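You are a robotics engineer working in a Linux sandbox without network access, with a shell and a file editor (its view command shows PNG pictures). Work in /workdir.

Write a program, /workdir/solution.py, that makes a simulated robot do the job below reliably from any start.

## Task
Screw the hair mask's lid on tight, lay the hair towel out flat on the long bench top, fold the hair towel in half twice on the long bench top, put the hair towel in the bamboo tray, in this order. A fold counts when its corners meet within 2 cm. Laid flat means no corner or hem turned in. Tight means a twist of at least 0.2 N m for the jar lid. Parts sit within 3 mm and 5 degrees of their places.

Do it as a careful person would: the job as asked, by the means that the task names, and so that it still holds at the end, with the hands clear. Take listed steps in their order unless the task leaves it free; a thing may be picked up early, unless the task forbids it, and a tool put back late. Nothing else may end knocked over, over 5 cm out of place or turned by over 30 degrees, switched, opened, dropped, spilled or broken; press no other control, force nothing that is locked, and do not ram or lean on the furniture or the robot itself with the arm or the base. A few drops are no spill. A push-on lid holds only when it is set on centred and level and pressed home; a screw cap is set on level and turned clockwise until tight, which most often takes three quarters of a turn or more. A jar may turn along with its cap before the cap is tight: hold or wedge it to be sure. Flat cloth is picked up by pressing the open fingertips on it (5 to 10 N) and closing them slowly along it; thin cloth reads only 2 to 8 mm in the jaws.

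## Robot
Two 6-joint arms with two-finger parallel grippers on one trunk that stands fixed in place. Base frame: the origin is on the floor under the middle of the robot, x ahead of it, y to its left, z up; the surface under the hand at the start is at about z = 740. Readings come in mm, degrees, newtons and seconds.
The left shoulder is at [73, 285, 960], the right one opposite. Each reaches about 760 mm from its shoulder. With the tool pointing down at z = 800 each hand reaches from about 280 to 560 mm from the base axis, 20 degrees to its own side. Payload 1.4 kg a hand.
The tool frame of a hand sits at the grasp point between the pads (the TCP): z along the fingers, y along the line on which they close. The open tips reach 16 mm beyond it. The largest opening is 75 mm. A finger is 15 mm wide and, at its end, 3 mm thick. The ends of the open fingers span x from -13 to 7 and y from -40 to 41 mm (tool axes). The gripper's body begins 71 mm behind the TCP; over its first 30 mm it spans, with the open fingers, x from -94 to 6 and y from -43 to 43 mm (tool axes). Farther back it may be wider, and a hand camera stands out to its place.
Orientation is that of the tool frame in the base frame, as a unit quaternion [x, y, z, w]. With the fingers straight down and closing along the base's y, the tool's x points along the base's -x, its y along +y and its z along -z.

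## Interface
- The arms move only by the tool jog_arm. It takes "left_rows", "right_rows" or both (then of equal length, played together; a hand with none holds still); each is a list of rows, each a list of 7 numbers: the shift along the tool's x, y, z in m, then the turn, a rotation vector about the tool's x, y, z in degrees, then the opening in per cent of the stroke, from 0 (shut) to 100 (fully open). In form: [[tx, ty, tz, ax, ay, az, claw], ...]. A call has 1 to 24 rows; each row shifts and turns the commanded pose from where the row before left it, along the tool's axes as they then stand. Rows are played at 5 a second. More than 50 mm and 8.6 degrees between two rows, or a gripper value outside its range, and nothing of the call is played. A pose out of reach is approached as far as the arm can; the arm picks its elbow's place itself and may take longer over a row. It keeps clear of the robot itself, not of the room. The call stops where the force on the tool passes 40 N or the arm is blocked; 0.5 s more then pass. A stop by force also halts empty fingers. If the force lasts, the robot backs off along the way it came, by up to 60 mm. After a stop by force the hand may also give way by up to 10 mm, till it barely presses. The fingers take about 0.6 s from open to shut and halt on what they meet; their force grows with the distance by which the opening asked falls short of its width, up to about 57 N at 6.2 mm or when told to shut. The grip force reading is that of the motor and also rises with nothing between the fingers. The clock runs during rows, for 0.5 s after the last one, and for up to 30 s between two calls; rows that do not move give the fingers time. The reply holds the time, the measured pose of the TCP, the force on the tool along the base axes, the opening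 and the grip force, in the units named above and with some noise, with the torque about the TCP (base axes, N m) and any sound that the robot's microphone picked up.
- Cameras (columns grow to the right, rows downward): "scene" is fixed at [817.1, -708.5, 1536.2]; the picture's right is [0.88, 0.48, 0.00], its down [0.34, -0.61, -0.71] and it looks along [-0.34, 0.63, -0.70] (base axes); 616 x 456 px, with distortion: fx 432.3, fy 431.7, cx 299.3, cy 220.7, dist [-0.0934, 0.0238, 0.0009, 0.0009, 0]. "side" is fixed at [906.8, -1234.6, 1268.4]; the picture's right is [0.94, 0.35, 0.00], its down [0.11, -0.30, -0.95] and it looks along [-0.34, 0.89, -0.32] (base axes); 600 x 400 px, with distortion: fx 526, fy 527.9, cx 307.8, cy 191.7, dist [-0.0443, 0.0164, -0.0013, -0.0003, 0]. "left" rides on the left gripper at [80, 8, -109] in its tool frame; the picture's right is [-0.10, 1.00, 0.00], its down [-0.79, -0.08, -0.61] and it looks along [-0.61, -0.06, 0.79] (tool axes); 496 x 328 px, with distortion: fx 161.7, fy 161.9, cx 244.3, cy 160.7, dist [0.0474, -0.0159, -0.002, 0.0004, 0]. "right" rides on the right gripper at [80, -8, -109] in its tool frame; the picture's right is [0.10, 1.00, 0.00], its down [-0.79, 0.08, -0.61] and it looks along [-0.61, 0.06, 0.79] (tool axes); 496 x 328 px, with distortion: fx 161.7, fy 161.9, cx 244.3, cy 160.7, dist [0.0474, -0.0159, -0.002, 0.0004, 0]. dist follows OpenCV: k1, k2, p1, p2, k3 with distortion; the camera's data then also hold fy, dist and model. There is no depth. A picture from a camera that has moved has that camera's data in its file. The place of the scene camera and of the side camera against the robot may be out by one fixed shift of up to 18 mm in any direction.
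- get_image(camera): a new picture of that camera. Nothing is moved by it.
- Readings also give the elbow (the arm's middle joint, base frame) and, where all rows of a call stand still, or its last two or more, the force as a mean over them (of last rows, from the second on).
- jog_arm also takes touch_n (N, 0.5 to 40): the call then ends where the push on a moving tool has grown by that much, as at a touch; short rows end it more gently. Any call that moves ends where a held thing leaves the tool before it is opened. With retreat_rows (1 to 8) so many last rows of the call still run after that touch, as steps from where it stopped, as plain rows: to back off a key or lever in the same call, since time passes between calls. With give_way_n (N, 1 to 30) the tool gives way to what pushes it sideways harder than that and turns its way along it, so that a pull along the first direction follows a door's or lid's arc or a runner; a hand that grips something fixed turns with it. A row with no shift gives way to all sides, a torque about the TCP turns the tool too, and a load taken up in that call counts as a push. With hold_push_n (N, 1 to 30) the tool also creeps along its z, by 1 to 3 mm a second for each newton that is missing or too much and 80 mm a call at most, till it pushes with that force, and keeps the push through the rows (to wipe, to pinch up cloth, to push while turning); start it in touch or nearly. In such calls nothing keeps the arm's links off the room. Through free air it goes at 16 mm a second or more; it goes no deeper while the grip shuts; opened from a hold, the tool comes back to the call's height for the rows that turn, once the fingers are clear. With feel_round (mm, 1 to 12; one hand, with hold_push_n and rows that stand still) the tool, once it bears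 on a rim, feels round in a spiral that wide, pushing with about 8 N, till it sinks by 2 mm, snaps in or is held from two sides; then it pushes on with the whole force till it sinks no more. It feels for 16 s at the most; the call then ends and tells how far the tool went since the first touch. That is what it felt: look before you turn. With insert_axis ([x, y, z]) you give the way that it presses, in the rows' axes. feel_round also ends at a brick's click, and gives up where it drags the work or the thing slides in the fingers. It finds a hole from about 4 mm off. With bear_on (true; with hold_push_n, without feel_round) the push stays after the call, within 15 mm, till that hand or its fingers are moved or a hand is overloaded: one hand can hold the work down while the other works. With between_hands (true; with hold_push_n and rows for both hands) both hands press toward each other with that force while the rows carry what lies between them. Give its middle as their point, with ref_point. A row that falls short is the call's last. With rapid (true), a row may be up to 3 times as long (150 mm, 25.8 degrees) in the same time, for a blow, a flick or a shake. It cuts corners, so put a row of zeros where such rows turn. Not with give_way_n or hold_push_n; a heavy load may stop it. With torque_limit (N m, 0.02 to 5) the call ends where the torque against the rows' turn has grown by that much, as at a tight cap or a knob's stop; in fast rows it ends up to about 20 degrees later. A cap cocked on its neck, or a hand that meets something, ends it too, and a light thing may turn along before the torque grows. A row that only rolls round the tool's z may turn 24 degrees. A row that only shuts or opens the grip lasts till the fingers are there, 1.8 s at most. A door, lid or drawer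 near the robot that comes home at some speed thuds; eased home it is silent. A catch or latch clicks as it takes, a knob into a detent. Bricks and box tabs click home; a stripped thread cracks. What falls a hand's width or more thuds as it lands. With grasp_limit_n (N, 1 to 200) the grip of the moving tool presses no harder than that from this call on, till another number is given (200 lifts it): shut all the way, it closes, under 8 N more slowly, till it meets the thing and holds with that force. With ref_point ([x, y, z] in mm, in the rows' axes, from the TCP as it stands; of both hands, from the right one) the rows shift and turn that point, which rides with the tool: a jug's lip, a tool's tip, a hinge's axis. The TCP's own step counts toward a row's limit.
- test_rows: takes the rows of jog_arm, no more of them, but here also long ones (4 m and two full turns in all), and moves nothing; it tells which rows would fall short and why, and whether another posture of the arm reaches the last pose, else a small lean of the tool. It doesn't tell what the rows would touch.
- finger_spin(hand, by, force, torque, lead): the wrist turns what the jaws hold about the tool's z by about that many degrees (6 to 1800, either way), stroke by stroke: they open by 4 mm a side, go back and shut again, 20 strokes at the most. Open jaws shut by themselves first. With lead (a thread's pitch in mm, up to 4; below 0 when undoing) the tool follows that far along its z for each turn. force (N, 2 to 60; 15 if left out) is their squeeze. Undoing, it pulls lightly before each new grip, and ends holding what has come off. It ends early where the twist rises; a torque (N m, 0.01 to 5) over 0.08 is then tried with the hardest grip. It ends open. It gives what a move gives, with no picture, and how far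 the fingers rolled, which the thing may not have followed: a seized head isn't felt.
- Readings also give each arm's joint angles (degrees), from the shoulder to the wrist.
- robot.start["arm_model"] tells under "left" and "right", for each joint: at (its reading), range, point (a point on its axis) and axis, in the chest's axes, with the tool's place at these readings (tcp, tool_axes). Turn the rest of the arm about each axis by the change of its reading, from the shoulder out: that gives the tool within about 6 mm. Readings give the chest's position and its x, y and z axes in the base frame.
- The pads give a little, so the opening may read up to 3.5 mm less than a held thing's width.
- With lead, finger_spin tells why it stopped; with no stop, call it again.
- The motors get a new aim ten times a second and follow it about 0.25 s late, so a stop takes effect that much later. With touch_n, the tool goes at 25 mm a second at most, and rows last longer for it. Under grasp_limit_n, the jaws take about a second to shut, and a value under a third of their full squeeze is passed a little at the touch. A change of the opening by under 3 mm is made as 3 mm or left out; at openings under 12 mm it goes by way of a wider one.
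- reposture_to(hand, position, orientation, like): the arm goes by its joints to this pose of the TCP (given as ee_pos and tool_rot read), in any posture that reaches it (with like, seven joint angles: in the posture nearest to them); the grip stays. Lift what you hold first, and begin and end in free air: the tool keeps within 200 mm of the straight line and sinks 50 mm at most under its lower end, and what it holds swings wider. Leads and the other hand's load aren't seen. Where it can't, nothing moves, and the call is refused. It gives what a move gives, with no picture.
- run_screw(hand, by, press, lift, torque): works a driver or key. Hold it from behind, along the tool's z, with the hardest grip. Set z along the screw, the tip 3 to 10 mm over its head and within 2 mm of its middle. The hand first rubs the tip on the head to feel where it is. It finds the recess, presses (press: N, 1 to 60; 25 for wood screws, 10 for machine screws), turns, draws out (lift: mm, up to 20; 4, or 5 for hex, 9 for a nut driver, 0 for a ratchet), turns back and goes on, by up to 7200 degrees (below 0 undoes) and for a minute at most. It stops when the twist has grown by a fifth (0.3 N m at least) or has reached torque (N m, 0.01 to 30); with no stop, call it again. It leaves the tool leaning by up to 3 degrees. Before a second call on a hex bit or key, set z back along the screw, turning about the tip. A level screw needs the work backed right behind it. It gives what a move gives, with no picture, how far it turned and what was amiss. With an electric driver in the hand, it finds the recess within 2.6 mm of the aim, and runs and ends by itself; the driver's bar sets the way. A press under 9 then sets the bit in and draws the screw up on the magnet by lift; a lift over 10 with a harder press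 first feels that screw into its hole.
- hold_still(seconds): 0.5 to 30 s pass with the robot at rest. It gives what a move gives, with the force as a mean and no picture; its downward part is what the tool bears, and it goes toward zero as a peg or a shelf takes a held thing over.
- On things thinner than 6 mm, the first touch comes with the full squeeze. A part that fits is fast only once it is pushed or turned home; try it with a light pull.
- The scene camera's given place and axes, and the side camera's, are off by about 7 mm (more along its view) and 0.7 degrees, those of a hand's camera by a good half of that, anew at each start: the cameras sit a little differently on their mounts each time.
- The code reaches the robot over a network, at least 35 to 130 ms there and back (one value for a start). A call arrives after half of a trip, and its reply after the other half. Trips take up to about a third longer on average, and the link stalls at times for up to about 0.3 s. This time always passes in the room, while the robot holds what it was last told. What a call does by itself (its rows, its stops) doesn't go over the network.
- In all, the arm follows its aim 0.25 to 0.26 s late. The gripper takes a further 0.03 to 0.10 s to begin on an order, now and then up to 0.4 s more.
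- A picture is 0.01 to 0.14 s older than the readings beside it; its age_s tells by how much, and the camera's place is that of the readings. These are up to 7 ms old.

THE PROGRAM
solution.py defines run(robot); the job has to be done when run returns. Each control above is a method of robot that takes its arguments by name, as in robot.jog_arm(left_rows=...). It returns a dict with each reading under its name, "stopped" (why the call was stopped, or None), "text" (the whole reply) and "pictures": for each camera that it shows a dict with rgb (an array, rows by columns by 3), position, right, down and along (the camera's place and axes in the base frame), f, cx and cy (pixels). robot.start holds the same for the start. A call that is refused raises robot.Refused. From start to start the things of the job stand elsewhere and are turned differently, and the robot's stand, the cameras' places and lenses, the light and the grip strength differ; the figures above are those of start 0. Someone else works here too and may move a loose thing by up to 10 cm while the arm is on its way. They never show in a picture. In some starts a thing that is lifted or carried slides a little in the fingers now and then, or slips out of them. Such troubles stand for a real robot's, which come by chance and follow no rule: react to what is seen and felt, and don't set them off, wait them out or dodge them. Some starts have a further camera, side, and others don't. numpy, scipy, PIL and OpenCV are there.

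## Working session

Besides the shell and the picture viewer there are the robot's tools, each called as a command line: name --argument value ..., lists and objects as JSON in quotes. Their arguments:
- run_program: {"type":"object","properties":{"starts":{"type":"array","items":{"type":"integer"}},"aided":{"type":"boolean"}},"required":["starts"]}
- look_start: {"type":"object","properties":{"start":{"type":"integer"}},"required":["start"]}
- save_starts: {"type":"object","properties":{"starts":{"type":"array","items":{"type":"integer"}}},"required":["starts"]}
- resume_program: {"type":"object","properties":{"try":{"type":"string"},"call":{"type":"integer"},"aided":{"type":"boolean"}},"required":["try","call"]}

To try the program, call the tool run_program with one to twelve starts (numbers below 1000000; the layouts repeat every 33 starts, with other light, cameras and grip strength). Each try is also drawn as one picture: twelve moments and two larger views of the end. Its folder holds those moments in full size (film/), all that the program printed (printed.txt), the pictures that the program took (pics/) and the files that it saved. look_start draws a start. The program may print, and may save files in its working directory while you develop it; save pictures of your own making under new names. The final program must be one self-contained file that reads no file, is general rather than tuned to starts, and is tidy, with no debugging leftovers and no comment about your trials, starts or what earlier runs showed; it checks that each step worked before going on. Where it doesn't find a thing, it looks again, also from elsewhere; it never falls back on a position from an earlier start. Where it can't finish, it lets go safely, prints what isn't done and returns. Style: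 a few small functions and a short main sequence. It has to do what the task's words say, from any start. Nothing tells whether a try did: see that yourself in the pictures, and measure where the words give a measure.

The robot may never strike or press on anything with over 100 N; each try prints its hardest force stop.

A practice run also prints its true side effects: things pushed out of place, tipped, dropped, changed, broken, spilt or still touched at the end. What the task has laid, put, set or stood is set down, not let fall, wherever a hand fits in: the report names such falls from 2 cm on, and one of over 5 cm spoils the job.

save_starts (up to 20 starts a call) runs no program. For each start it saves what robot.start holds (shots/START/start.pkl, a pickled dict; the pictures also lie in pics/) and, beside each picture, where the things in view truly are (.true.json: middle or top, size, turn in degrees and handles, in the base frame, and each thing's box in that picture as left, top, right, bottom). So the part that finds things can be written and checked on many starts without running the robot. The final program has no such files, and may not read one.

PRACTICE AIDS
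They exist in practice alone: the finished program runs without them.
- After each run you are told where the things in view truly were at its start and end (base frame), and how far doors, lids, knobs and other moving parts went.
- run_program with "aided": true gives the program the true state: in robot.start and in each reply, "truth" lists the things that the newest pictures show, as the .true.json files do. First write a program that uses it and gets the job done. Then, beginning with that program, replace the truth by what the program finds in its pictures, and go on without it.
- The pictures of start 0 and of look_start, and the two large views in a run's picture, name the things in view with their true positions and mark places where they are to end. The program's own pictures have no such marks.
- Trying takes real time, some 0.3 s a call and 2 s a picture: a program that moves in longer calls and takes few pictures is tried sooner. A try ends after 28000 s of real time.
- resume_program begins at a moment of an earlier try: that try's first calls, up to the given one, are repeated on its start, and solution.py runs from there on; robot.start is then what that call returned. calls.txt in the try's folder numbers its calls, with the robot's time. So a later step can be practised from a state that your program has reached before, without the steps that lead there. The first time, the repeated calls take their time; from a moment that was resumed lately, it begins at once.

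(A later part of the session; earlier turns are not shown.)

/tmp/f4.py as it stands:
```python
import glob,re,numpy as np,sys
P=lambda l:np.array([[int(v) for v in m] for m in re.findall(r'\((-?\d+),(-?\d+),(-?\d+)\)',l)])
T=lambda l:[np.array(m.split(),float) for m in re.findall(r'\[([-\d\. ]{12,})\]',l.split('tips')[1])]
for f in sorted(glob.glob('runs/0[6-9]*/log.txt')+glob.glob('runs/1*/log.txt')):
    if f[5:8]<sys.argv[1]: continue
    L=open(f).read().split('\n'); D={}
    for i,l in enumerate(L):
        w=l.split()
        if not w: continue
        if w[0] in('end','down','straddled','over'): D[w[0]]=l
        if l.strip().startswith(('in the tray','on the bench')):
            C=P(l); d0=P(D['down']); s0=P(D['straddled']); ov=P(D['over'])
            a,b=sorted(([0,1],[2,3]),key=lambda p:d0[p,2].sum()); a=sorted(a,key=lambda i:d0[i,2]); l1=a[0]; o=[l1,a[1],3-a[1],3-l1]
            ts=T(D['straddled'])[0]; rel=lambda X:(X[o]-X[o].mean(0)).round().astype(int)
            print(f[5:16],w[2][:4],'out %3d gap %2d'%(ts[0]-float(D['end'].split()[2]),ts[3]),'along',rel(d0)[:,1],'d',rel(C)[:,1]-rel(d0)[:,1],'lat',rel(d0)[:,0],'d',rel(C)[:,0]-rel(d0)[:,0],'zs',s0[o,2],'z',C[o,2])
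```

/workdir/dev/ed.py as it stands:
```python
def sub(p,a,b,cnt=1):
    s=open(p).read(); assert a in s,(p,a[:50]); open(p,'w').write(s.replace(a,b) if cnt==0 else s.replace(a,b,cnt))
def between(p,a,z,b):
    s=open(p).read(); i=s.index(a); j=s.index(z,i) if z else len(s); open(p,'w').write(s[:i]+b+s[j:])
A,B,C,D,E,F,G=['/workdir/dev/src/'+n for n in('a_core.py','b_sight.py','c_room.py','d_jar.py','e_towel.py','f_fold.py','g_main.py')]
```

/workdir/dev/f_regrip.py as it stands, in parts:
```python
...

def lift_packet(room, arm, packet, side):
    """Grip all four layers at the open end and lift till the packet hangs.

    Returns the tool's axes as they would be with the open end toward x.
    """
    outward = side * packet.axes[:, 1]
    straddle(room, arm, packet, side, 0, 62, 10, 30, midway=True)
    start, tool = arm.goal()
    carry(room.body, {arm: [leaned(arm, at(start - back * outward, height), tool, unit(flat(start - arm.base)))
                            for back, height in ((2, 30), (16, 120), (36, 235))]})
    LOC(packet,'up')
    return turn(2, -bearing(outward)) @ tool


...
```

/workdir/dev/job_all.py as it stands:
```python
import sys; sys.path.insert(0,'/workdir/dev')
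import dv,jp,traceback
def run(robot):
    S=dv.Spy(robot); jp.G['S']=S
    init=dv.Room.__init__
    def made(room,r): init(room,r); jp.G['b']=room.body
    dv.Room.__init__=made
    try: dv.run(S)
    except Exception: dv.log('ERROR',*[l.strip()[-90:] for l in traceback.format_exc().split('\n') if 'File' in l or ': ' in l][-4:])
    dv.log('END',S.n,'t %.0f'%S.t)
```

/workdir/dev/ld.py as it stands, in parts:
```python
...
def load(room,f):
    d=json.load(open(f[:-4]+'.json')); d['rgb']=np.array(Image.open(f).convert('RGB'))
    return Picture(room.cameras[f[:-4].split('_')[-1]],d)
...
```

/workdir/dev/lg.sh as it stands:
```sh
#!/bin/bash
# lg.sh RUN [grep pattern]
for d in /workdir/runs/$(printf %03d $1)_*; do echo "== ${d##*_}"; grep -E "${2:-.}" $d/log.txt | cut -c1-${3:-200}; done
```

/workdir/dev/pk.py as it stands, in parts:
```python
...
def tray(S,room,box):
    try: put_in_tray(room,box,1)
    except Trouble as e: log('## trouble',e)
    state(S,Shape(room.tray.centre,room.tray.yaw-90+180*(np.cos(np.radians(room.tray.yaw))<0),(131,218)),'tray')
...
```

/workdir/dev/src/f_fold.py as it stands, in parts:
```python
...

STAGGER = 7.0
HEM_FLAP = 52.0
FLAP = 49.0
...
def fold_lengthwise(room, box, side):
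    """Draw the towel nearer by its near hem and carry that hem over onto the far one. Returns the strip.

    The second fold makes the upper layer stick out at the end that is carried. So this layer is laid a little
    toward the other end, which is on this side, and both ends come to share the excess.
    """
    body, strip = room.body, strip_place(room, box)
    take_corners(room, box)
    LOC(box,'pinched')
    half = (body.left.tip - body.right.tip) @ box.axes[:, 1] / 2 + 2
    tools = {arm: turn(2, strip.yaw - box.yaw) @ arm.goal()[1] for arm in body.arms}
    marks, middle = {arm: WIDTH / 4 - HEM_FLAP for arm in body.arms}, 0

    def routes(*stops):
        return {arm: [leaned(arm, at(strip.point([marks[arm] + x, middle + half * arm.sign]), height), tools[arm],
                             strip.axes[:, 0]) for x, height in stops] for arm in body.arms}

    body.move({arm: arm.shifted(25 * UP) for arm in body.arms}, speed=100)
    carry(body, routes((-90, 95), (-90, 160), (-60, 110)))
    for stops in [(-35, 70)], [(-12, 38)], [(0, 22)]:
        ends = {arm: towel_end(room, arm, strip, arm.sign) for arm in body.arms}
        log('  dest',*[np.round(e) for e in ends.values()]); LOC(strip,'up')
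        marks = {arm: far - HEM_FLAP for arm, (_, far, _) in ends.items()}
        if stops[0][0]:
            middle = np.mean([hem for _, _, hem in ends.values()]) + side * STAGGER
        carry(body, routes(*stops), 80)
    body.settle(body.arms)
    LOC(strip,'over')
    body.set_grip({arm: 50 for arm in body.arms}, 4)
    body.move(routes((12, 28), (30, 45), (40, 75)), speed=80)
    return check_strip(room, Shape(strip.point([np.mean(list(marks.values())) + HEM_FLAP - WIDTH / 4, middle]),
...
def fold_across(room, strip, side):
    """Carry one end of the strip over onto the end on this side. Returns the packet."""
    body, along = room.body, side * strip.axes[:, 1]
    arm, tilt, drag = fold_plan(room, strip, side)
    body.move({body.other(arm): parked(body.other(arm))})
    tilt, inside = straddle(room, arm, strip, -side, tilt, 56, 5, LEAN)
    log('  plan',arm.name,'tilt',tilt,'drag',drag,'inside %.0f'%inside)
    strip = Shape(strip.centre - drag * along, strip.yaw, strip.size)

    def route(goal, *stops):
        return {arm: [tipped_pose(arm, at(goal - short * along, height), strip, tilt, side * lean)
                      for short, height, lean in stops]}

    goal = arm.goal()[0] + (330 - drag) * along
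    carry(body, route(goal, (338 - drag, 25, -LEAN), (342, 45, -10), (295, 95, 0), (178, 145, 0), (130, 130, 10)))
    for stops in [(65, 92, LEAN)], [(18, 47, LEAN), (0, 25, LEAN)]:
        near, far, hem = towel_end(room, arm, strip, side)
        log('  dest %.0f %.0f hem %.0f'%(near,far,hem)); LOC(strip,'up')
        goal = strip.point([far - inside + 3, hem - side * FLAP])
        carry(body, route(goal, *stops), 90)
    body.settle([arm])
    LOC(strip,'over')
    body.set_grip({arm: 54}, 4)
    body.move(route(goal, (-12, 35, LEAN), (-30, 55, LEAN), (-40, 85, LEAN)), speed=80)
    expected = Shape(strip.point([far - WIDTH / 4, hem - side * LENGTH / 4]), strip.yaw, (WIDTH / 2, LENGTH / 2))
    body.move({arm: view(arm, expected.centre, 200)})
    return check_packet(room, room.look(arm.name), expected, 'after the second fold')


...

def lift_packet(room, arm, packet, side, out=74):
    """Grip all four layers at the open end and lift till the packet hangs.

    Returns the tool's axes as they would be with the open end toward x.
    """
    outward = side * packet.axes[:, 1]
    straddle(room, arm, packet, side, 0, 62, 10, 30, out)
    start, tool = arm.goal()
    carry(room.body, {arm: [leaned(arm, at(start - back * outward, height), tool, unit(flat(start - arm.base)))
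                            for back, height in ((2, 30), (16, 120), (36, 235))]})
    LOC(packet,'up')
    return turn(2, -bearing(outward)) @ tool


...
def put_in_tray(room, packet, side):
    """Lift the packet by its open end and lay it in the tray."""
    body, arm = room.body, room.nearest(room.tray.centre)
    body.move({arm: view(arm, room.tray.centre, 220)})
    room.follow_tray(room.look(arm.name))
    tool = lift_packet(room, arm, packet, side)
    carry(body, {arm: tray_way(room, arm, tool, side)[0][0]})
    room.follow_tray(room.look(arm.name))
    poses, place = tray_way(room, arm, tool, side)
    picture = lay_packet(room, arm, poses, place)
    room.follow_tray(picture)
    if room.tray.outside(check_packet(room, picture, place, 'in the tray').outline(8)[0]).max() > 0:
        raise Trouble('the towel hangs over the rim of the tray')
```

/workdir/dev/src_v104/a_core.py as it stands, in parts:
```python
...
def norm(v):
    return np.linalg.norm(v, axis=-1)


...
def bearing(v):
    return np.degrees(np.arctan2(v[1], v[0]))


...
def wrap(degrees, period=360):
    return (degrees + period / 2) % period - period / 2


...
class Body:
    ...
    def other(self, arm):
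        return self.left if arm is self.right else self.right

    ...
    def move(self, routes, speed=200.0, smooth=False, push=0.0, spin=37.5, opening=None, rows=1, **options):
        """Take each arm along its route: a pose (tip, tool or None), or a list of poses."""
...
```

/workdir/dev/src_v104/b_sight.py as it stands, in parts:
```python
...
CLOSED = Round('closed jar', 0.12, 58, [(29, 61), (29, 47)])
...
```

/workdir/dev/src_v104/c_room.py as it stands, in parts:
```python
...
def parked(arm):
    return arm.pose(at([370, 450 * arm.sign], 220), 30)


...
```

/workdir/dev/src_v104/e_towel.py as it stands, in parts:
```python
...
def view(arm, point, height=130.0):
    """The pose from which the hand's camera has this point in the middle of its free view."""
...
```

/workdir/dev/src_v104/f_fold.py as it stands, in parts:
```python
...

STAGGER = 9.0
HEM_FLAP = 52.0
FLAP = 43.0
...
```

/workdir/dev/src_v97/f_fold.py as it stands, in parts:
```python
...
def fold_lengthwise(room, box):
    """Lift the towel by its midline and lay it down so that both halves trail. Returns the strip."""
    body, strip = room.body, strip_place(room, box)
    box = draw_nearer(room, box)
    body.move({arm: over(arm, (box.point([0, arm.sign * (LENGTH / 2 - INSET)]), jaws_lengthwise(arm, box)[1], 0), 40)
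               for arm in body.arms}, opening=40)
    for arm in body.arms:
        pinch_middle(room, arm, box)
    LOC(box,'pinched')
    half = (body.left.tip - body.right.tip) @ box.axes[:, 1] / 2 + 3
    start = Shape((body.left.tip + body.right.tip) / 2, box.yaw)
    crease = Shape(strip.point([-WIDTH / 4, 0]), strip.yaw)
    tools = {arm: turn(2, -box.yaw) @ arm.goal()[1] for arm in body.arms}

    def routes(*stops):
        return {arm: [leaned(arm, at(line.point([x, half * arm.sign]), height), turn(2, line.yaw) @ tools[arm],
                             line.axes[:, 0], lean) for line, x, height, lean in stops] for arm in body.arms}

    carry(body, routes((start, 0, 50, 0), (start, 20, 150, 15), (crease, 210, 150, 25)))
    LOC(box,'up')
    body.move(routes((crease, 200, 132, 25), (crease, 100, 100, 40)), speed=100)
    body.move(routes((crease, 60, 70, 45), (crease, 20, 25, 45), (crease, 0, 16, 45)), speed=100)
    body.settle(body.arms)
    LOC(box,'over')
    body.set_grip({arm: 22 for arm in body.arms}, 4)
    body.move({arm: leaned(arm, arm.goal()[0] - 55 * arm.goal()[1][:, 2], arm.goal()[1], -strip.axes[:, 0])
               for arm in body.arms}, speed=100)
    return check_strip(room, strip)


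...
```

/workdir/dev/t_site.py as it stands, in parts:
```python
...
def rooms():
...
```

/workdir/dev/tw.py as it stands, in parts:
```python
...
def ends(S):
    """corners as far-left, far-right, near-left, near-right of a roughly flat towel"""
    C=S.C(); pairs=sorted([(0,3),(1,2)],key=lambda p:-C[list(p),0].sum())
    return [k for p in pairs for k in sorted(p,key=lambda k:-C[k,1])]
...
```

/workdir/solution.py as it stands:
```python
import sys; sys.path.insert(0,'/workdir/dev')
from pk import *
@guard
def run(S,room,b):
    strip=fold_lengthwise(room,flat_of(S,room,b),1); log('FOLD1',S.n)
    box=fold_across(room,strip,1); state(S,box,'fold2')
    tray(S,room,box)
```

View /tmp/s.png

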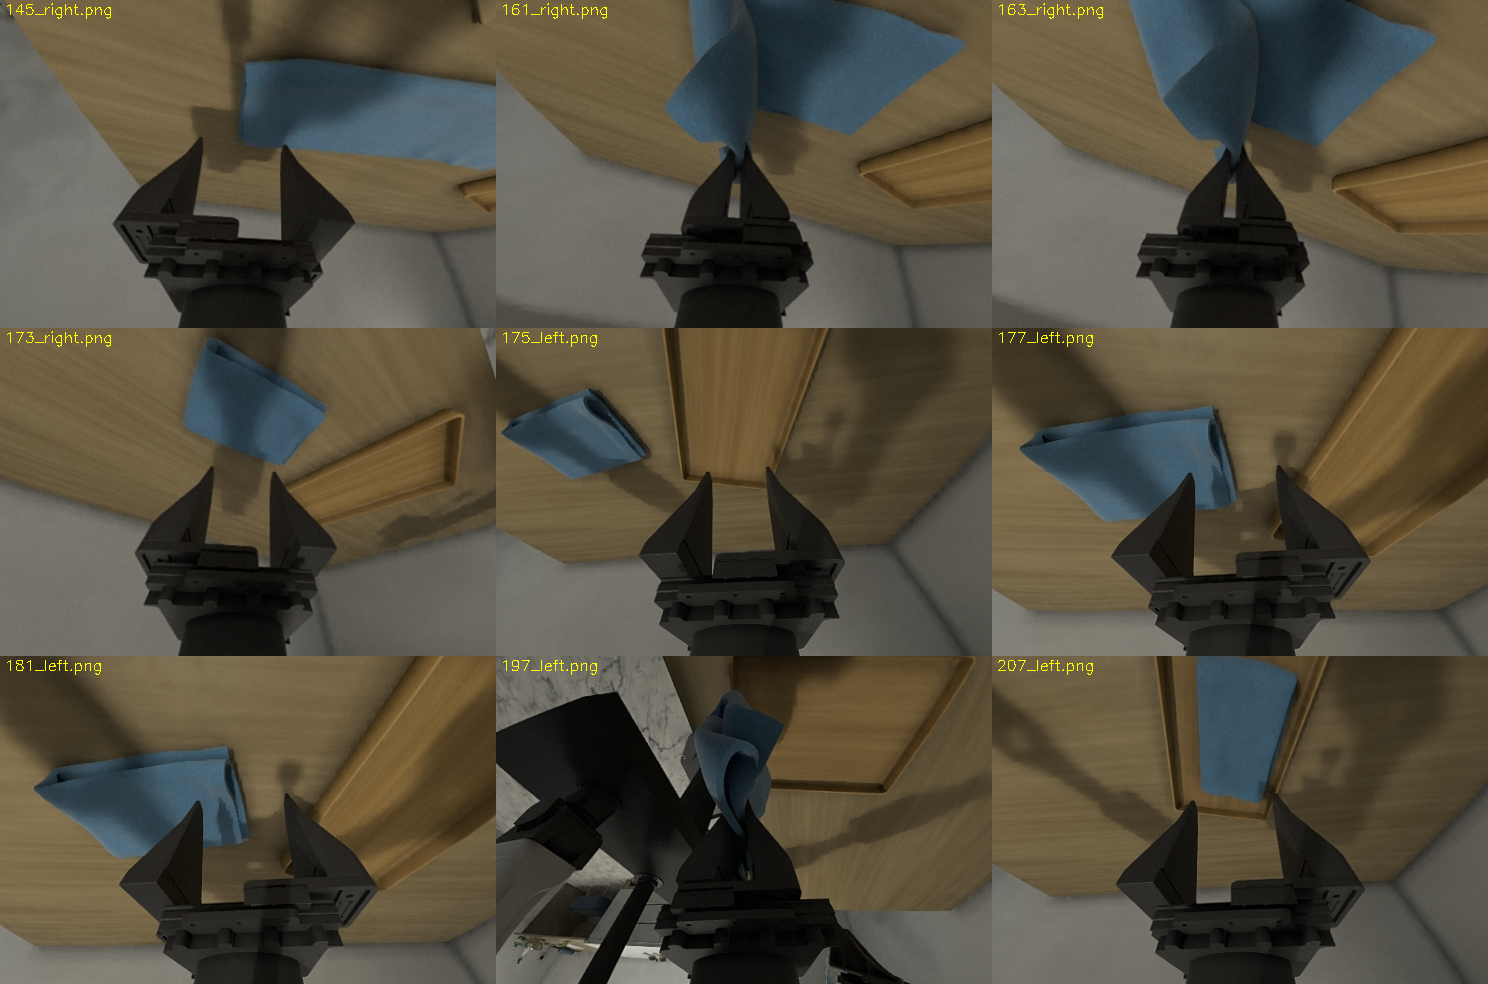

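```bash
cd /workdir; cat > dev/_e.py <<'E'
from ed import *
sub(F,"STAGGER = 7.0\nHEM_FLAP = 52.0","STAGGER = 9.0\nHEM_FLAP = 57.0")
sub(F,"marks = {arm: far - HEM_FLAP for arm, (_, far, _) in ends.items()}","marks = {arm: far - HEM_FLAP - side * arm.sign for arm, (_, far, _) in ends.items()}")
sub(F,"box.axes[:, 1] / 2 + 2","box.axes[:, 1] / 2 + 3")
sub(F,"far - inside + 3,","far - inside - 1,")
sub(F,"def lift_packet(room, arm, packet, side, out=74):","def lift_packet(room, arm, packet, side):")
sub(F,"0, 62, 10, 30, out)","0, 62, 10, 30, 60)")
sub(F,'''    body.move({arm: view(arm, room.tray.centre, 220)})
''','''    body.move({body.other(arm): parked(body.other(arm))})
    body.move({arm: view(arm, room.tray.centre, 220)})
''')
E
cd dev; python _e.py; cat t_site.py; cat > /tmp/l.py <<'E'
import sys; sys.path.insert(0,'/workdir/dev')
from t_site import *; import pickle
sites=pickle.load(open('/workdir/dev/cache/sites.pkl','rb'))
for k,r in rooms():
    d=r.tray.centre-[60,300,0]
    print(k,'tray',r.tray.centre[:2].round(),'r %.0f'%norm(d[:2]),'off %.0f'%wrap(r.tray.yaw-bearing(d),180),r.tray.size,'site',sites[k][0][:2].round(),sites[k][1],'board',r.board.centre[:2].round(),'jar',r.places[CLOSED][:2].round())
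E
python /tmp/l.py; ls ../shots/10/pics
```

```text
import sys; sys.path.insert(0,'/workdir/dev')
from dv import *; import json
class B:
    arms=[Arm("left"),Arm("right")]; left,right=arms
    other=staticmethod(lambda a: B.left if a is B.right else B.right)
def rooms():
  for s in range(33):
    T={}
    for k in (s,s+33):
      for f in glob.glob('/workdir/shots/%d/**/*.true.json'%k,recursive=True):
        for t in (lambda d:d if isinstance(d,list) else d['things'])(json.load(open(f))): T[t['name']]=t
    if 'bamboo tray' not in T: T['bamboo tray']=dict(centre=T['towel basket']['top'],yaw=T['towel basket']['yaw']) if 'towel basket' in T else None
    if not T['bamboo tray']: continue
    r=Room.__new__(Room); r.body=B
    r.bench=Shape(T['long bench top']['top'],T['long bench top']['yaw']+90,BENCH_SIZE)
    r.tray=Shape(T['bamboo tray']['centre'],T['bamboo tray']['yaw']+90,TRAY_SIZE); r.board=Shape(T['jar board']['centre'],T['jar board']['yaw'],BOARD_SIZE)
    c=np.array(T['hair towel']['corners'])[:,:2]; ce,sz,yw=cv2.minAreaRect(c.astype(np.float32)); r.heap=Shape(ce,yw,sz); r.places={}
    r.places[CLOSED]=r.free_spot(B.arms[1],[180,-600],CLOSED,55)
    yield s,r
if __name__=='__main__':
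  for s,r in rooms():
    S=find_site(r); hem=S.outline(11)[0]
    print(s,S.centre[:2],S.yaw,'tray %.0f board %.0f jar %.0f'%(r.tray.outside(hem).min(),r.board.outside(hem).min(),norm(hem-r.places[CLOSED]).min()),r.places[CLOSED][:2],'far',np.array([norm((S.point([116,195*a.sign])-a.base)[:2]) for a in B.arms]).round(),'near',np.array([norm((S.point([-116,195*a.sign])-a.base)[:2]) for a in B.arms]).round())
0 tray [437. 317.] r 377 off 1 [330. 220.] site [492. -77.] 20 board [ 333. -288.] jar [ 270. -530.]
1 tray [435. 290.] r 375 off 10 [330. 220.] site [492. -98.] 20 board [ 324. -334.] jar [ 270. -530.]
2 tray [484. 337.] r 426 off 7 [330. 220.] site [548. -14.] 15 board [ 422. -263.] jar [ 320. -530.]
3 tray [429. 182.] r 387 off 16 [330. 220.] site [ 499. -203.] 25 board [ 376. -378.] jar [ 270. -600.]
4 tray [465. 185.] r 421 off 17 [330. 220.] site [ 471. -217.] 25 board [ 314. -415.] jar [ 270. -600.]
5 tray [438. 315.] r 378 off 11 [330. 220.] site [513. -63.] 20 board [ 371. -297.] jar [ 270. -530.]
6 tray [437. 258.] r 379 off 9 [330. 220.] site [ 478. -147.] 30 board [ 345. -330.] jar [ 270. -580.]
7 tray [492. 235.] r 437 off 9 [330. 220.] site [ 506. -147.] 30 board [ 412. -355.] jar [ 320. -580.]
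8 tray [404. 263.] r 346 off 10 [330. 220.] site [ 464. -126.] 15 board [ 309. -374.] jar [ 230. -580.]
9 tray [458. 187.] r 414 off 17 [330. 220.] site [ 520. -189.] 20 board [ 373. -387.] jar [ 270. -600.]
10 tray [ 97. 501.] r 204 off -28 [330. 220.] site [408. 315.] -5 board [431.  -1.] jar [370. -60.]
11 tray [463. 317.] r 403 off -12 [330. 220.] site [ 506. -105.] 25 board [ 354. -330.] jar [ 270. -530.]
12 tray [448. 285.] r 388 off -15 [330. 220.] site [ 527. -147.] 20 board [ 357. -334.] jar [ 270. -530.]
13 tray [472. 290.] r 412 off -13 [330. 220.] site [ 534. -133.] 15 board [ 343. -277.] jar [ 270. -530.]
14 tray [465. 351.] r 408 off -8 [330. 220.] site [506. -56.] 20 board [ 336. -303.] jar [ 270. -530.]
15 tray [464. 283.] r 404 off 20 [330. 220.] site [499. -98.] 20 board [ 326. -295.] jar [ 270. -530.]
16 tray [448. 279.] r 389 off 10 [330. 220.] site [ 492. -119.] 25 board [ 344. -296.] jar [ 270. -530.]
17 tray [343. 197.] r 301 off 9 [330. 220.] site [ 436. -210.] 10 board [ 237. -419.] jar [ 230. -600.]
18 tray [416. 130.] r 395 off 12 [330. 220.] site [ 422. -266.] 10 board [ 266. -484.] jar [ 230. -620.]
19 tray [473. 311.] r 413 off -5 [330. 220.] site [506. -98.] 25 board [ 366. -322.] jar [ 270. -530.]
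20 tray [514. 314.] r 454 off -8 [330. 220.] site [527. -84.] 20 board [ 379. -276.] jar [ 320. -530.]
21 tray [419. 342.] r 361 off -11 [330. 220.] site [506. -70.] 25 board [ 339. -281.] jar [ 270. -530.]
22 tray [387. 171.] r 352 off 16 [330. 220.] site [ 457. -238.] 20 board [ 303. -418.] jar [ 230. -600.]
23 tray [438. 327.] r 379 off 1 [330. 220.] site [499. -70.] 20 board [ 325. -271.] jar [ 270. -530.]
24 tray [465. 260.] r 407 off 6 [330. 220.] site [ 492. -147.] 25 board [ 351. -355.] jar [ 270. -580.]
25 tray [404. 243.] r 349 off 7 [330. 220.] site [ 471. -161.] 20 board [ 270. -308.] jar [ 230. -580.]
26 tray [480. 339.] r 422 off -24 [330. 220.] site [478. -91.] 15 board [ 317. -280.] jar [ 270. -530.]
27 tray [398. 201.] r 352 off 12 [330. 220.] site [ 443. -196.] 10 board [ 260. -464.] jar [ 230. -600.]
28 tray [416. 309.] r 356 off -12 [330. 220.] site [ 499. -105.] 15 board [ 315. -256.] jar [ 270. -530.]
29 tray [460. 243.] r 404 off 19 [330. 220.] site [ 471. -147.] 20 board [ 322. -406.] jar [ 270. -600.]
30 tray [470. 217.] r 418 off 20 [330. 220.] site [ 485. -189.] 30 board [ 360. -404.] jar [ 270. -600.]
31 tray [467. 353.] r 410 off -16 [330. 220.] site [506. -63.] 25 board [ 338. -281.] jar [ 270. -530.]
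32 tray [465. 299.] r 405 off -9 [330. 220.] site [ 492. -112.] 20 board [ 312. -260.] jar [ 270. -530.]
000_left.json
000_left.png
000_left.true.json
000_right.json
000_right.png
000_right.true.json
000_scene.json
000_scene.png
000_scene.true.json
000_side.json
000_side.png
000_side.true.json
```

```bash
cd /workdir; python - <<'E'
import cv2,numpy as np,json,glob
ims=[cv2.resize(cv2.imread('shots/%d/pics/000_scene.png'%k),(924,684)) for k in (10,17)]
cv2.imwrite('/tmp/s.png',np.hstack(ims))
for f in glob.glob('shots/10/pics/*.true.json')[:4]:
    d=json.load(open(f)); d=d if isinstance(d,list) else d['things']
    for t in d: print(f[-22:],t['name'],t.get('centre',t.get('top')),t['yaw'],t.get('size'))
E
ls shots
```

```text
ics/000_side.true.json hair mask jar [414.0, 65.0, 776.0] -121.0 [56.0, 56.0, 56.0]
ics/000_side.true.json jar lid [377.0, -88.0, 747.0] 45.0 [58.0, 58.0, 14.0]
0
1
10
11
12
13
14
15
16
17
18
19
2
20
21
22
23
24
25
26
27
28
29
3
30
31
32
33
34
35
36
37
38
39
4
40
41
42
44
45
47
48
5
50
52
54
6
7
8
9Traceback (most recent call last):
  File "<stdin>", line 6, in <module>
KeyError: 'yaw'
```

View /tmp/s.png

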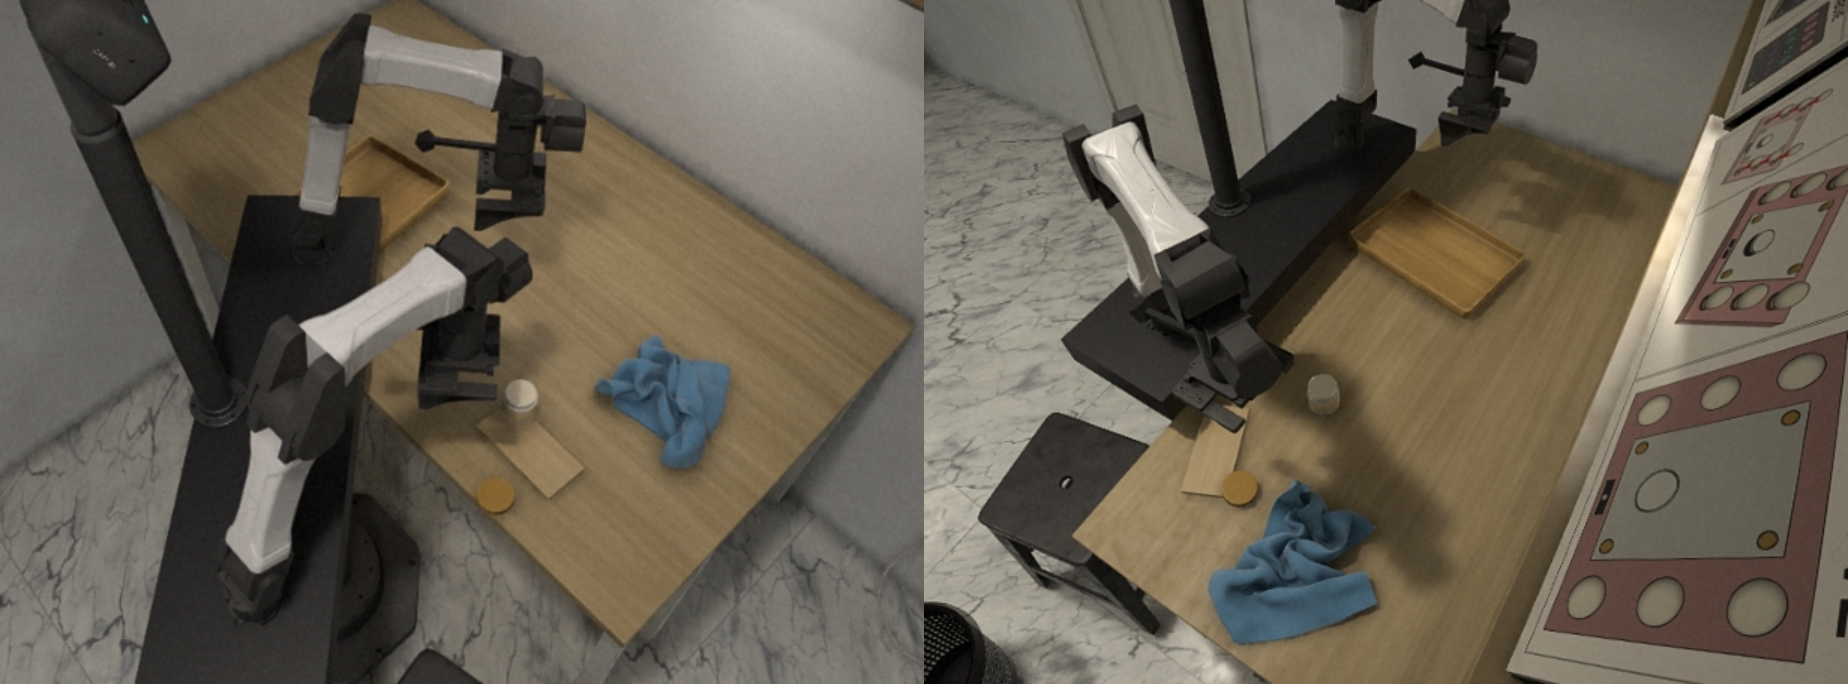

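```bash
cd /workdir; cp dev/job_all.py solution.py
```

```text
(no output)
```

run_program --starts '[50,61,68,69,73]' --aided true

```text
start 50: the program ran to its end; ended at 681 s after 449 calls; force stops 0; side effects: none; picture: runs/106_start50/film.png
truly, at the start (base frame, mm): hair mask jar middle [343.0, -242.0, 768.0], turned -55.0 degrees; jar lid middle [318.0, -458.0, 752.0], turned -12.0 degrees; hair towel middle [469.0, -504.0, 759.0], its own corners [[413.0, -391.0, 743.0], [537.0, -418.0, 743.0], [603.0, -496.0, 752.0], [436.0, -603.0, 745.0]], 32% lying open; long bench top top [535.0, 35.0, 740.0], turned -90.0 degrees; towel basket top [343.0, 197.0, 745.0], turned -101.0 degrees; jar board middle [237.0, -419.0, 744.0], turned -66.0 degrees; bamboo tray middle [343.0, 197.0, 755.0], turned -101.0 degrees
truly, at the end (base frame, mm): hair mask jar middle [232.0, -599.0, 768.0], turned -11.0 degrees; jar lid middle [232.0, -599.0, 792.0], turned -145.0 degrees; hair towel middle [352.0, 201.0, 760.0], its own corners [[431.0, 126.0, 754.0], [451.0, 147.0, 748.0], [439.0, 125.0, 766.0], [434.0, 122.0, 758.0]], 25% lying open; long bench top top [535.0, 35.0, 740.0], turned -90.0 degrees; towel basket top [343.0, 197.0, 745.0], turned -101.0 degrees; jar board middle [237.0, -419.0, 744.0], turned -66.0 degrees; bamboo tray middle [343.0, 197.0, 755.0], turned -101.0 degrees

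start 61: the program ran to its end; ended at 655 s after 434 calls; force stops 0; side effects: none; picture: runs/106_start61/film.png
truly, at the start (base frame, mm): hair mask jar middle [365.0, -345.0, 772.0], turned 159.0 degrees; jar lid middle [207.0, -204.0, 747.0], turned 166.0 degrees; hair towel middle [544.0, -362.0, 760.0], its own corners [[472.0, -268.0, 743.0], [599.0, -265.0, 743.0], [665.0, -326.0, 753.0], [523.0, -480.0, 743.0]], 29% lying open; long bench top top [585.0, 135.0, 740.0], turned -90.0 degrees; towel basket top [416.0, 309.0, 745.0], turned -101.0 degrees; jar board middle [315.0, -256.0, 744.0], turned -101.0 degrees; bamboo tray middle [416.0, 309.0, 755.0], turned -101.0 degrees
truly, at the end (base frame, mm): hair mask jar middle [282.0, -518.0, 768.0], turned -126.0 degrees; jar lid middle [282.0, -518.0, 792.0], turned 14.0 degrees; hair towel middle [421.0, 317.0, 762.0], its own corners [[494.0, 231.0, 748.0], [526.0, 276.0, 748.0], [508.0, 242.0, 763.0], [514.0, 309.0, 765.0]], 24% lying open; long bench top top [585.0, 135.0, 740.0], turned -90.0 degrees; towel basket top [416.0, 309.0, 745.0], turned -101.0 degrees; bamboo tray middle [416.0, 309.0, 755.0], turned -101.0 degrees; jar board middle [315.0, -255.0, 744.0], turned -101.0 degrees

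start 68: the program ran to its end; ended at 1027 s after 656 calls; force stops 0; side effects: none; picture: runs/106_start68/film.png
truly, at the start (base frame, mm): hair mask jar middle [467.0, -472.0, 768.0], turned 24.0 degrees; jar lid middle [330.0, -193.0, 751.0], turned 50.0 degrees; hair towel middle [649.0, -374.0, 758.0], its own corners [[646.0, -244.0, 744.0], [747.0, -314.0, 743.0], [782.0, -440.0, 744.0], [572.0, -449.0, 743.0]], 35% lying open; long bench top top [685.0, 135.0, 740.0], turned -90.0 degrees; towel basket top [484.0, 337.0, 745.0], turned -78.0 degrees; jar board middle [422.0, -263.0, 744.0], turned -58.0 degrees
truly, at the end (base frame, mm): hair mask jar middle [320.0, -529.0, 768.0], turned 113.0 degrees; jar lid middle [320.0, -529.0, 792.0], turned -58.0 degrees; hair towel middle [479.0, 336.0, 758.0], its own corners [[582.0, 296.0, 759.0], [587.0, 304.0, 765.0], [597.0, 298.0, 748.0], [604.0, 305.0, 751.0]], 26% lying open; long bench top top [685.0, 135.0, 740.0], turned -90.0 degrees; towel basket top [483.0, 338.0, 745.0], turned -78.0 degrees; bamboo tray middle [483.0, 338.0, 755.0], turned -78.0 degrees; jar board middle [414.0, -274.0, 744.0], turned -61.0 degrees

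start 69: the program ran to its end; ended at 943 s after 560 calls; force stops 0; side effects: none; picture: runs/106_start69/film.png
truly, at the start (base frame, mm): hair mask jar middle [333.0, -231.0, 768.0], turned -173.0 degrees; jar lid middle [248.0, -340.0, 747.0], turned -29.0 degrees; hair towel middle [598.0, -458.0, 761.0], its own corners [[525.0, -366.0, 743.0], [652.0, -364.0, 743.0], [662.0, -381.0, 766.0], [574.0, -570.0, 750.0]], 29% lying open; long bench top top [635.0, 35.0, 740.0], turned -90.0 degrees; towel basket top [429.0, 182.0, 745.0], turned -92.0 degrees; jar board middle [376.0, -378.0, 744.0], turned -66.0 degrees; bamboo tray middle [429.0, 182.0, 755.0], turned -92.0 degrees
truly, at the end (base frame, mm): hair mask jar middle [275.0, -601.0, 768.0], turned -135.0 degrees; jar lid middle [275.0, -601.0, 792.0], turned -144.0 degrees; hair towel middle [419.0, 179.0, 760.0], its own corners [[507.0, 117.0, 762.0], [516.0, 170.0, 770.0], [532.0, 166.0, 766.0], [521.0, 109.0, 748.0]], 25% lying open; long bench top top [635.0, 35.0, 740.0], turned -90.0 degrees; towel basket top [429.0, 182.0, 745.0], turned -92.0 degrees; jar board middle [376.0, -378.0, 744.0], turned -66.0 degrees; bamboo tray middle [429.0, 182.0, 755.0], turned -92.0 degrees

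start 73: the program ran to its end; ended at 776 s after 501 calls; force stops 0; side effects: none; picture: runs/106_start73/film.png
truly, at the start (base frame, mm): hair mask jar middle [389.0, -422.0, 773.0], turned -7.0 degrees; jar lid middle [499.0, -373.0, 751.0], turned 109.0 degrees; hair towel middle [638.0, -408.0, 761.0], its own corners [[611.0, -291.0, 743.0], [724.0, -343.0, 743.0], [709.0, -355.0, 757.0], [579.0, -503.0, 743.0]], 27% lying open; long bench top top [685.0, 85.0, 740.0], turned -90.0 degrees; towel basket top [492.0, 235.0, 745.0], turned -90.0 degrees; jar board middle [412.0, -355.0, 744.0], turned -58.0 degrees; bamboo tray middle [492.0, 235.0, 755.0], turned -90.0 degrees
truly, at the end (base frame, mm): hair mask jar middle [323.0, -572.0, 768.0], turned 89.0 degrees; jar lid middle [323.0, -572.0, 792.0], turned -2.0 degrees; hair towel middle [480.0, 240.0, 759.0], its own corners [[556.0, 164.0, 755.0], [583.0, 180.0, 748.0], [577.0, 186.0, 772.0], [575.0, 176.0, 763.0]], 25% lying open; long bench top top [685.0, 85.0, 740.0], turned -90.0 degrees; towel basket top [492.0, 235.0, 745.0], turned -90.0 degrees; jar board middle [410.0, -355.0, 744.0], turned -59.0 degrees; bamboo tray middle [492.0, 235.0, 755.0], turned -90.0 degrees
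```

```bash
cd /workdir; dev/lg.sh 106 'TROUBLE|ERROR|PAIRS|CHECK|FLAT|FOLD|TRAY|END|plan|MOVED|SHORT' 150
```

```text
== start50
FLAT 361
    PAIRS 01 16 23 16 | 03 425 12 428 | all 439 open 0.51
FOLD1 391
  plan right tilt 3 drag 0 inside 50
CHECK after the second fold [142. 240.] dent 20 at [0.8 4. ] 2.9
    PAIRS 01 14 23 8 | 03 3 12 14 | all 15 open 0.26
FOLD2 420
CHECK in the tray [151.4 227.9] dent 23 at [6.4 3.6] -1.3
    PAIRS 01 29 23 6 | 03 5 12 25 | all 30 open 0.25
TRAY 448
END 449 t 681
== start61
   SHORT 312 left row 15: the arm can't take that pose from this posture
FLAT 326
    PAIRS 01 49 23 77 | 03 432 12 431 | all 444 open 0.51
FOLD1 372
  plan right tilt 4 drag 100 inside 56
CHECK after the second fold [151.3 235.9] dent 21 at [7.8 6.7] -1.6
    PAIRS 01 9 23 78 | 03 82 12 9 | all 87 open 0.26
FOLD2 401
CHECK in the tray [149.  239.2] dent 28 at [-1.2 11.6] 2.8
    PAIRS 01 55 23 67 | 03 81 12 38 | all 81 open 0.24
TRAY 433
END 434 t 655
== start68
   MOVED 299 jar board [-3. -4.  0.]
   MOVED 357 jar board [-3. -5.  0.]
FLAT 390
    PAIRS 01 16 23 31 | 03 426 12 424 | all 439 open 0.55
TROUBLE 421 the corners do not meet after the first fold
   MOVED 508 jar board [-2. -2.  0.]
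FLAT 570
    PAIRS 01 20 23 6 | 03 417 12 433 | all 436 open 0.52
FOLD1 600
  plan right tilt 33 drag 80 inside 50
CHECK after the second fold [155.3 236.5] dent 17 at [2.3 8. ] -2.2
    PAIRS 01 8 23 6 | 03 12 12 13 | all 13 open 0.27
FOLD2 624
CHECK in the tray [151.3 227.6] dent 19 at [7.8 5.7] 1.0
    PAIRS 01 9 23 10 | 03 24 12 12 | all 24 open 0.26
TRAY 655
END 656 t 1027
== start69
TROUBLE 280 the towel is not where it was laid
FLAT 475
    PAIRS 01 79 23 80 | 03 433 12 425 | all 447 open 0.52
FOLD1 505
  plan right tilt 4 drag 0 inside 55
CHECK after the second fold [147.4 242.9] dent 22 at [6.3 4.9] 4.1
    PAIRS 01 59 23 62 | 03 24 12 16 | all 64 open 0.27
FOLD2 532
CHECK in the tray [144. 234.] dent 22 at [5.9 3.2] 1.7
    PAIRS 01 54 23 58 | 03 16 12 16 | all 61 open 0.25
TRAY 559
END 560 t 943
== start73
   SHORT 202 right row 1: the arm can't take that pose from this posture
FLAT 413
    PAIRS 01 3 23 16 | 03 417 12 428 | all 430 open 0.52
FOLD1 444
  plan right tilt 13 drag 0 inside 53
CHECK after the second fold [146.7 234.7] dent 15 at [0.6 5.9] 2.5
    PAIRS 01 3 23 10 | 03 19 12 23 | all 23 open 0.27
FOLD2 469
CHECK in the tray [151.2 230.7] dent 16 at [0.1 8.3] -3.0
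    PAIRS 01 31 23 10 | 03 22 12 8 | all 31 open 0.25
TRAY 500
END 501 t 776
```

```bash
cd /workdir; for s in 50 61 68 69 73; do echo "== $s"; awk '/^FLAT/{b=""} {b=b"\n"$0} END{print b}' runs/106_start$s/log.txt | grep -v -E 'sway|STOP|tray err|touch' | sed -n '2,100p' | awk '/^FOLD1/{exit} {print}' | grep -v -E 'before|strip end' | cut -c1-150; done; python /tmp/f4.py 105
```

```text
== 50
FLAT 361
  first [-136.  144.  215.] [-138.  130. -220.]
pinch [('left', 3.6, 1), ('right', 3.1, 1)]
    pinched [371] (-115,218,1) (108,220,3) (111,-217,3) (-124,-215,3) top 17.0 tips [-110.  204.    5.    4.] [-107. -201.    4.    3.]
  dest [-62.  64. 216.] [ -78.   46. -218.]
    up [375] (-59,217,101) (54,212,3) (45,-219,3) (-65,-218,91) top 116.0 tips [-53. 205. 107.   3.] [ -54. -201.  107.    3.]
  dest [-78.  64. 216.] [ -84.   46. -218.]
    up [378] (-40,226,58) (54,212,3) (45,-219,3) (-57,-209,49) top 73.0 tips [-34. 214.  64.   3.] [ -47. -194.   66.    3.]
  dest [-78.  66. 214.] [ -82.   48. -218.]
    up [381] (-19,227,26) (55,212,3) (44,-220,3) (-33,-208,17) top 41.0 tips [-13. 214.  32.   3.] [ -24. -193.   35.    3.]
    over [386] (1,227,13) (70,207,3) (43,-220,3) (-28,-208,14) top 29.0 tips [  7. 214.  20.   3.] [ -11. -195.   21.    3.]
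    the first fold [391] (68,212,12) (78,200,3) (50,-227,3) (57,-213,11) top 26.0 tips [ -4. 192. 137.  50.] [  21. -198.  146.   50.]
    PAIRS 01 16 23 16 | 03 425 12 428 | all 439 open 0.51
== 61
FLAT 326
  first [-136.  141.  211.] [-135.  139. -221.]
pinch [('left', 3.8, 1), ('right', 0.0, 0)]
  first [-139.  128.  213.] [-140.  128. -218.]
pinch [('left', 3.8, 1), ('right', 3.2, 1)]
    pinched [352] (-107,212,1) (112,216,5) (108,-218,12) (-126,-219,3) top 18.0 tips [-107.  193.    3.    4.] [-112. -199.    2.    3.]
  dest [-71.  55. 220.] [ -79.   59. -214.]
    up [356] (-52,215,104) (54,218,5) (55,-213,15) (-65,-217,95) top 119.0 tips [-49. 199. 107.   4.] [ -54. -195.  107.    3.]
  dest [-84.  55. 220.] [ -70.   59. -214.]
    up [359] (-38,226,64) (54,218,5) (54,-213,14) (-46,-206,55) top 79.0 tips [-36. 209.  67.   4.] [ -34. -184.   67.    3.]
  dest [-80.  56. 220.] [ -68.   59. -213.]
    up [362] (-15,226,33) (54,218,5) (55,-213,14) (-24,-207,23) top 47.0 tips [-14. 209.  35.   4.] [ -13. -184.   35.    3.]
    over [367] (-4,229,18) (55,217,5) (55,-213,14) (-13,-206,16) top 33.0 tips [ -3. 212.  21.   4.] [   3. -187.   21.    3.]
    the first fold [372] (16,216,38) (64,205,5) (63,-226,14) (-14,-215,21) top 38.0 tips [ 20. 173. 147.  50.] [  14. -192.  144.   50.]
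    PAIRS 01 49 23 77 | 03 432 12 431 | all 444 open 0.51
== 68
FLAT 570
  first [-133.  134.  211.] [-134.  136. -218.]
pinch [('left', 5.2, 1), ('right', 3.8, 0)]
    pinched [580] (-110,-215,1) (115,-220,3) (120,219,3) (-114,210,2) top 17.0 tips [-104.  193.    2.    5.] [-106. -200.    0.    4.]
  dest [-73.  54. 224.] [ -74.  -18. -243.]
    up [584] (-58,-210,107) (56,-209,3) (57,225,3) (-61,211,96) top 120.0 tips [-52. 198. 108.   5.] [ -53. -196.  108.    4.]
  dest [-85.  53. 224.] [-117.   57. -209.]
    up [587] (-115,-208,64) (56,-209,3) (57,225,3) (-49,209,55) top 78.0 tips [-40. 196.  68.   5.] [-110. -196.   66.    4.]
  dest [-80.  53. 227.] [ -75.   58. -207.]
    up [590] (-16,-194,35) (56,-209,3) (57,225,3) (-28,226,24) top 48.0 tips [-19. 214.  35.   5.] [ -12. -180.   36.    4.]
    over [595] (-2,-196,21) (56,-209,3) (58,224,3) (-17,228,14) top 34.0 tips [ -6. 216.  23.   5.] [   2. -183.   23.    4.]
    the first fold [600] (72,-206,14) (66,-225,3) (68,208,3) (63,211,8) top 29.0 tips [ 16. 183. 145.  50.] [   1. -188.  143.   50.]
    PAIRS 01 20 23 6 | 03 417 12 433 | all 436 open 0.52
== 69
FLAT 475
  first [-138.  126.  214.] [-139.  125. -214.]
pinch [('left', 6.5, 1), ('right', 5.4, 0)]
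    pinched [485] (107,-218,3) (-131,-204,3) (-104,219,2) (122,217,3) top 16.0 tips [-113.  197.    3.    6.] [-113. -194.    3.    5.]
  dest [-62.  57. 216.] [ -72.   60. -212.]
    up [489] (57,-212,3) (-66,-205,93) (-47,217,101) (66,219,3) top 116.0 tips [-50. 195. 103.   6.] [ -53. -196.  108.    5.]
  dest [-83.  58. 217.] [ -71.   60. -212.]
    up [492] (57,-212,3) (-46,-195,54) (-32,230,63) (66,219,3) top 77.0 tips [-35. 207.  65.   6.] [ -33. -186.   69.    5.]
  dest [-73.  57. 218.] [ -72.   60. -212.]
    up [495] (57,-212,3) (-24,-193,22) (-9,230,35) (66,219,3) top 47.0 tips [-11. 207.  36.   6.] [ -11. -185.   37.    5.]
    over [500] (53,-214,3) (-14,-194,14) (5,230,27) (68,219,3) top 39.0 tips [  2. 208.  29.   6.] [   4. -187.   22.    5.]
    the first fold [505] (60,-225,3) (-17,-208,18) (-4,217,25) (75,207,3) top 36.0 tips [  1. 189. 142.  50.] [   6. -192.  143.   50.]
    PAIRS 01 79 23 80 | 03 433 12 425 | all 447 open 0.52
== 73
FLAT 413
  first [-137.  140.  215.] [-137.  132. -220.]
pinch [('left', 5.5, 0), ('right', 3.7, 1)]
    pinched [424] (-115,214,2) (112,219,3) (106,-216,6) (-123,-208,3) top 16.0 tips [-111.  198.    5.    6.] [-108. -200.    1.    4.]
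  dest [-65.  67. 216.] [ -69.   66. -217.]
    up [428] (-57,212,102) (62,216,3) (66,-217,6) (-63,-207,93) top 117.0 tips [-51. 198. 106.   5.] [ -54. -199.  106.    4.]
  dest [-75.  67. 215.] [ -59.   66. -216.]
    up [431] (-32,221,63) (62,216,3) (66,-217,6) (-35,-199,54) top 79.0 tips [-26. 207.  68.   5.] [ -25. -190.   67.    4.]
  dest [-71.  67. 215.] [ -58.   66. -215.]
    up [434] (-9,222,31) (62,216,3) (66,-217,6) (-13,-199,23) top 47.0 tips [ -3. 207.  36.   5.] [  -3. -190.   36.    4.]
    over [439] (4,224,17) (68,213,3) (75,-213,6) (-2,-197,13) top 33.0 tips [  9. 210.  22.   5.] [   9. -192.   22.    4.]
    the first fold [444] (66,206,11) (68,204,3) (73,-224,4) (82,-211,11) top 27.0 tips [  0. 183. 142.  50.] [   1. -186.  144.   50.]
    PAIRS 01 3 23 16 | 03 417 12 428 | all 430 open 0.52
105_start13 tray out  73 gap 12 along [ 2 -3  5 -5] d [ 5 -9 -1  7] lat [-6  4  0  2] d [-3  2  0  2] zs [ 6 23 25 55] z [ 8 13 11 21]
106_start50 tray out  56 gap 12 along [-8  3  6 -1] d [ 18 -11 -10   3] lat [ 8 -2  0 -6] d [-27   7   8  11] zs [ 3  9 18 36] z [ 8 14 18 26]
106_start61 tray out  59 gap 13 along [-6  1  8 -3] d [ 19 -10 -13   5] lat [ 25  21 -61  16] d [-39  15  17   7] zs [ 3  6 24 49] z [ 8  8 25 23]
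106_start68 tray out  57 gap 11 along [ 2  6 -6 -2] d [ 2  6 -6 -2] lat [ 7  0  0 -6] d [-3 -2  3  2] zs [ 3 12 35 43] z [ 8 11 19 25]
106_start69 tray out  61 gap 15 along [  7  14  -3 -18] d [-4 -2 -1  6] lat [ 31 -29 -31  28] d [ 0  3  1 -4] zs [ 5 43 44 30] z [ 8 26 30 22]
106_start73 tray out  62 gap 12 along [-5 -5  9  1] d [ 16 -12  -7   4] lat [ 10   8  -7 -11] d [-13   4   8   2] zs [ 3 19 21 52] z [ 8 15 23 32]
```

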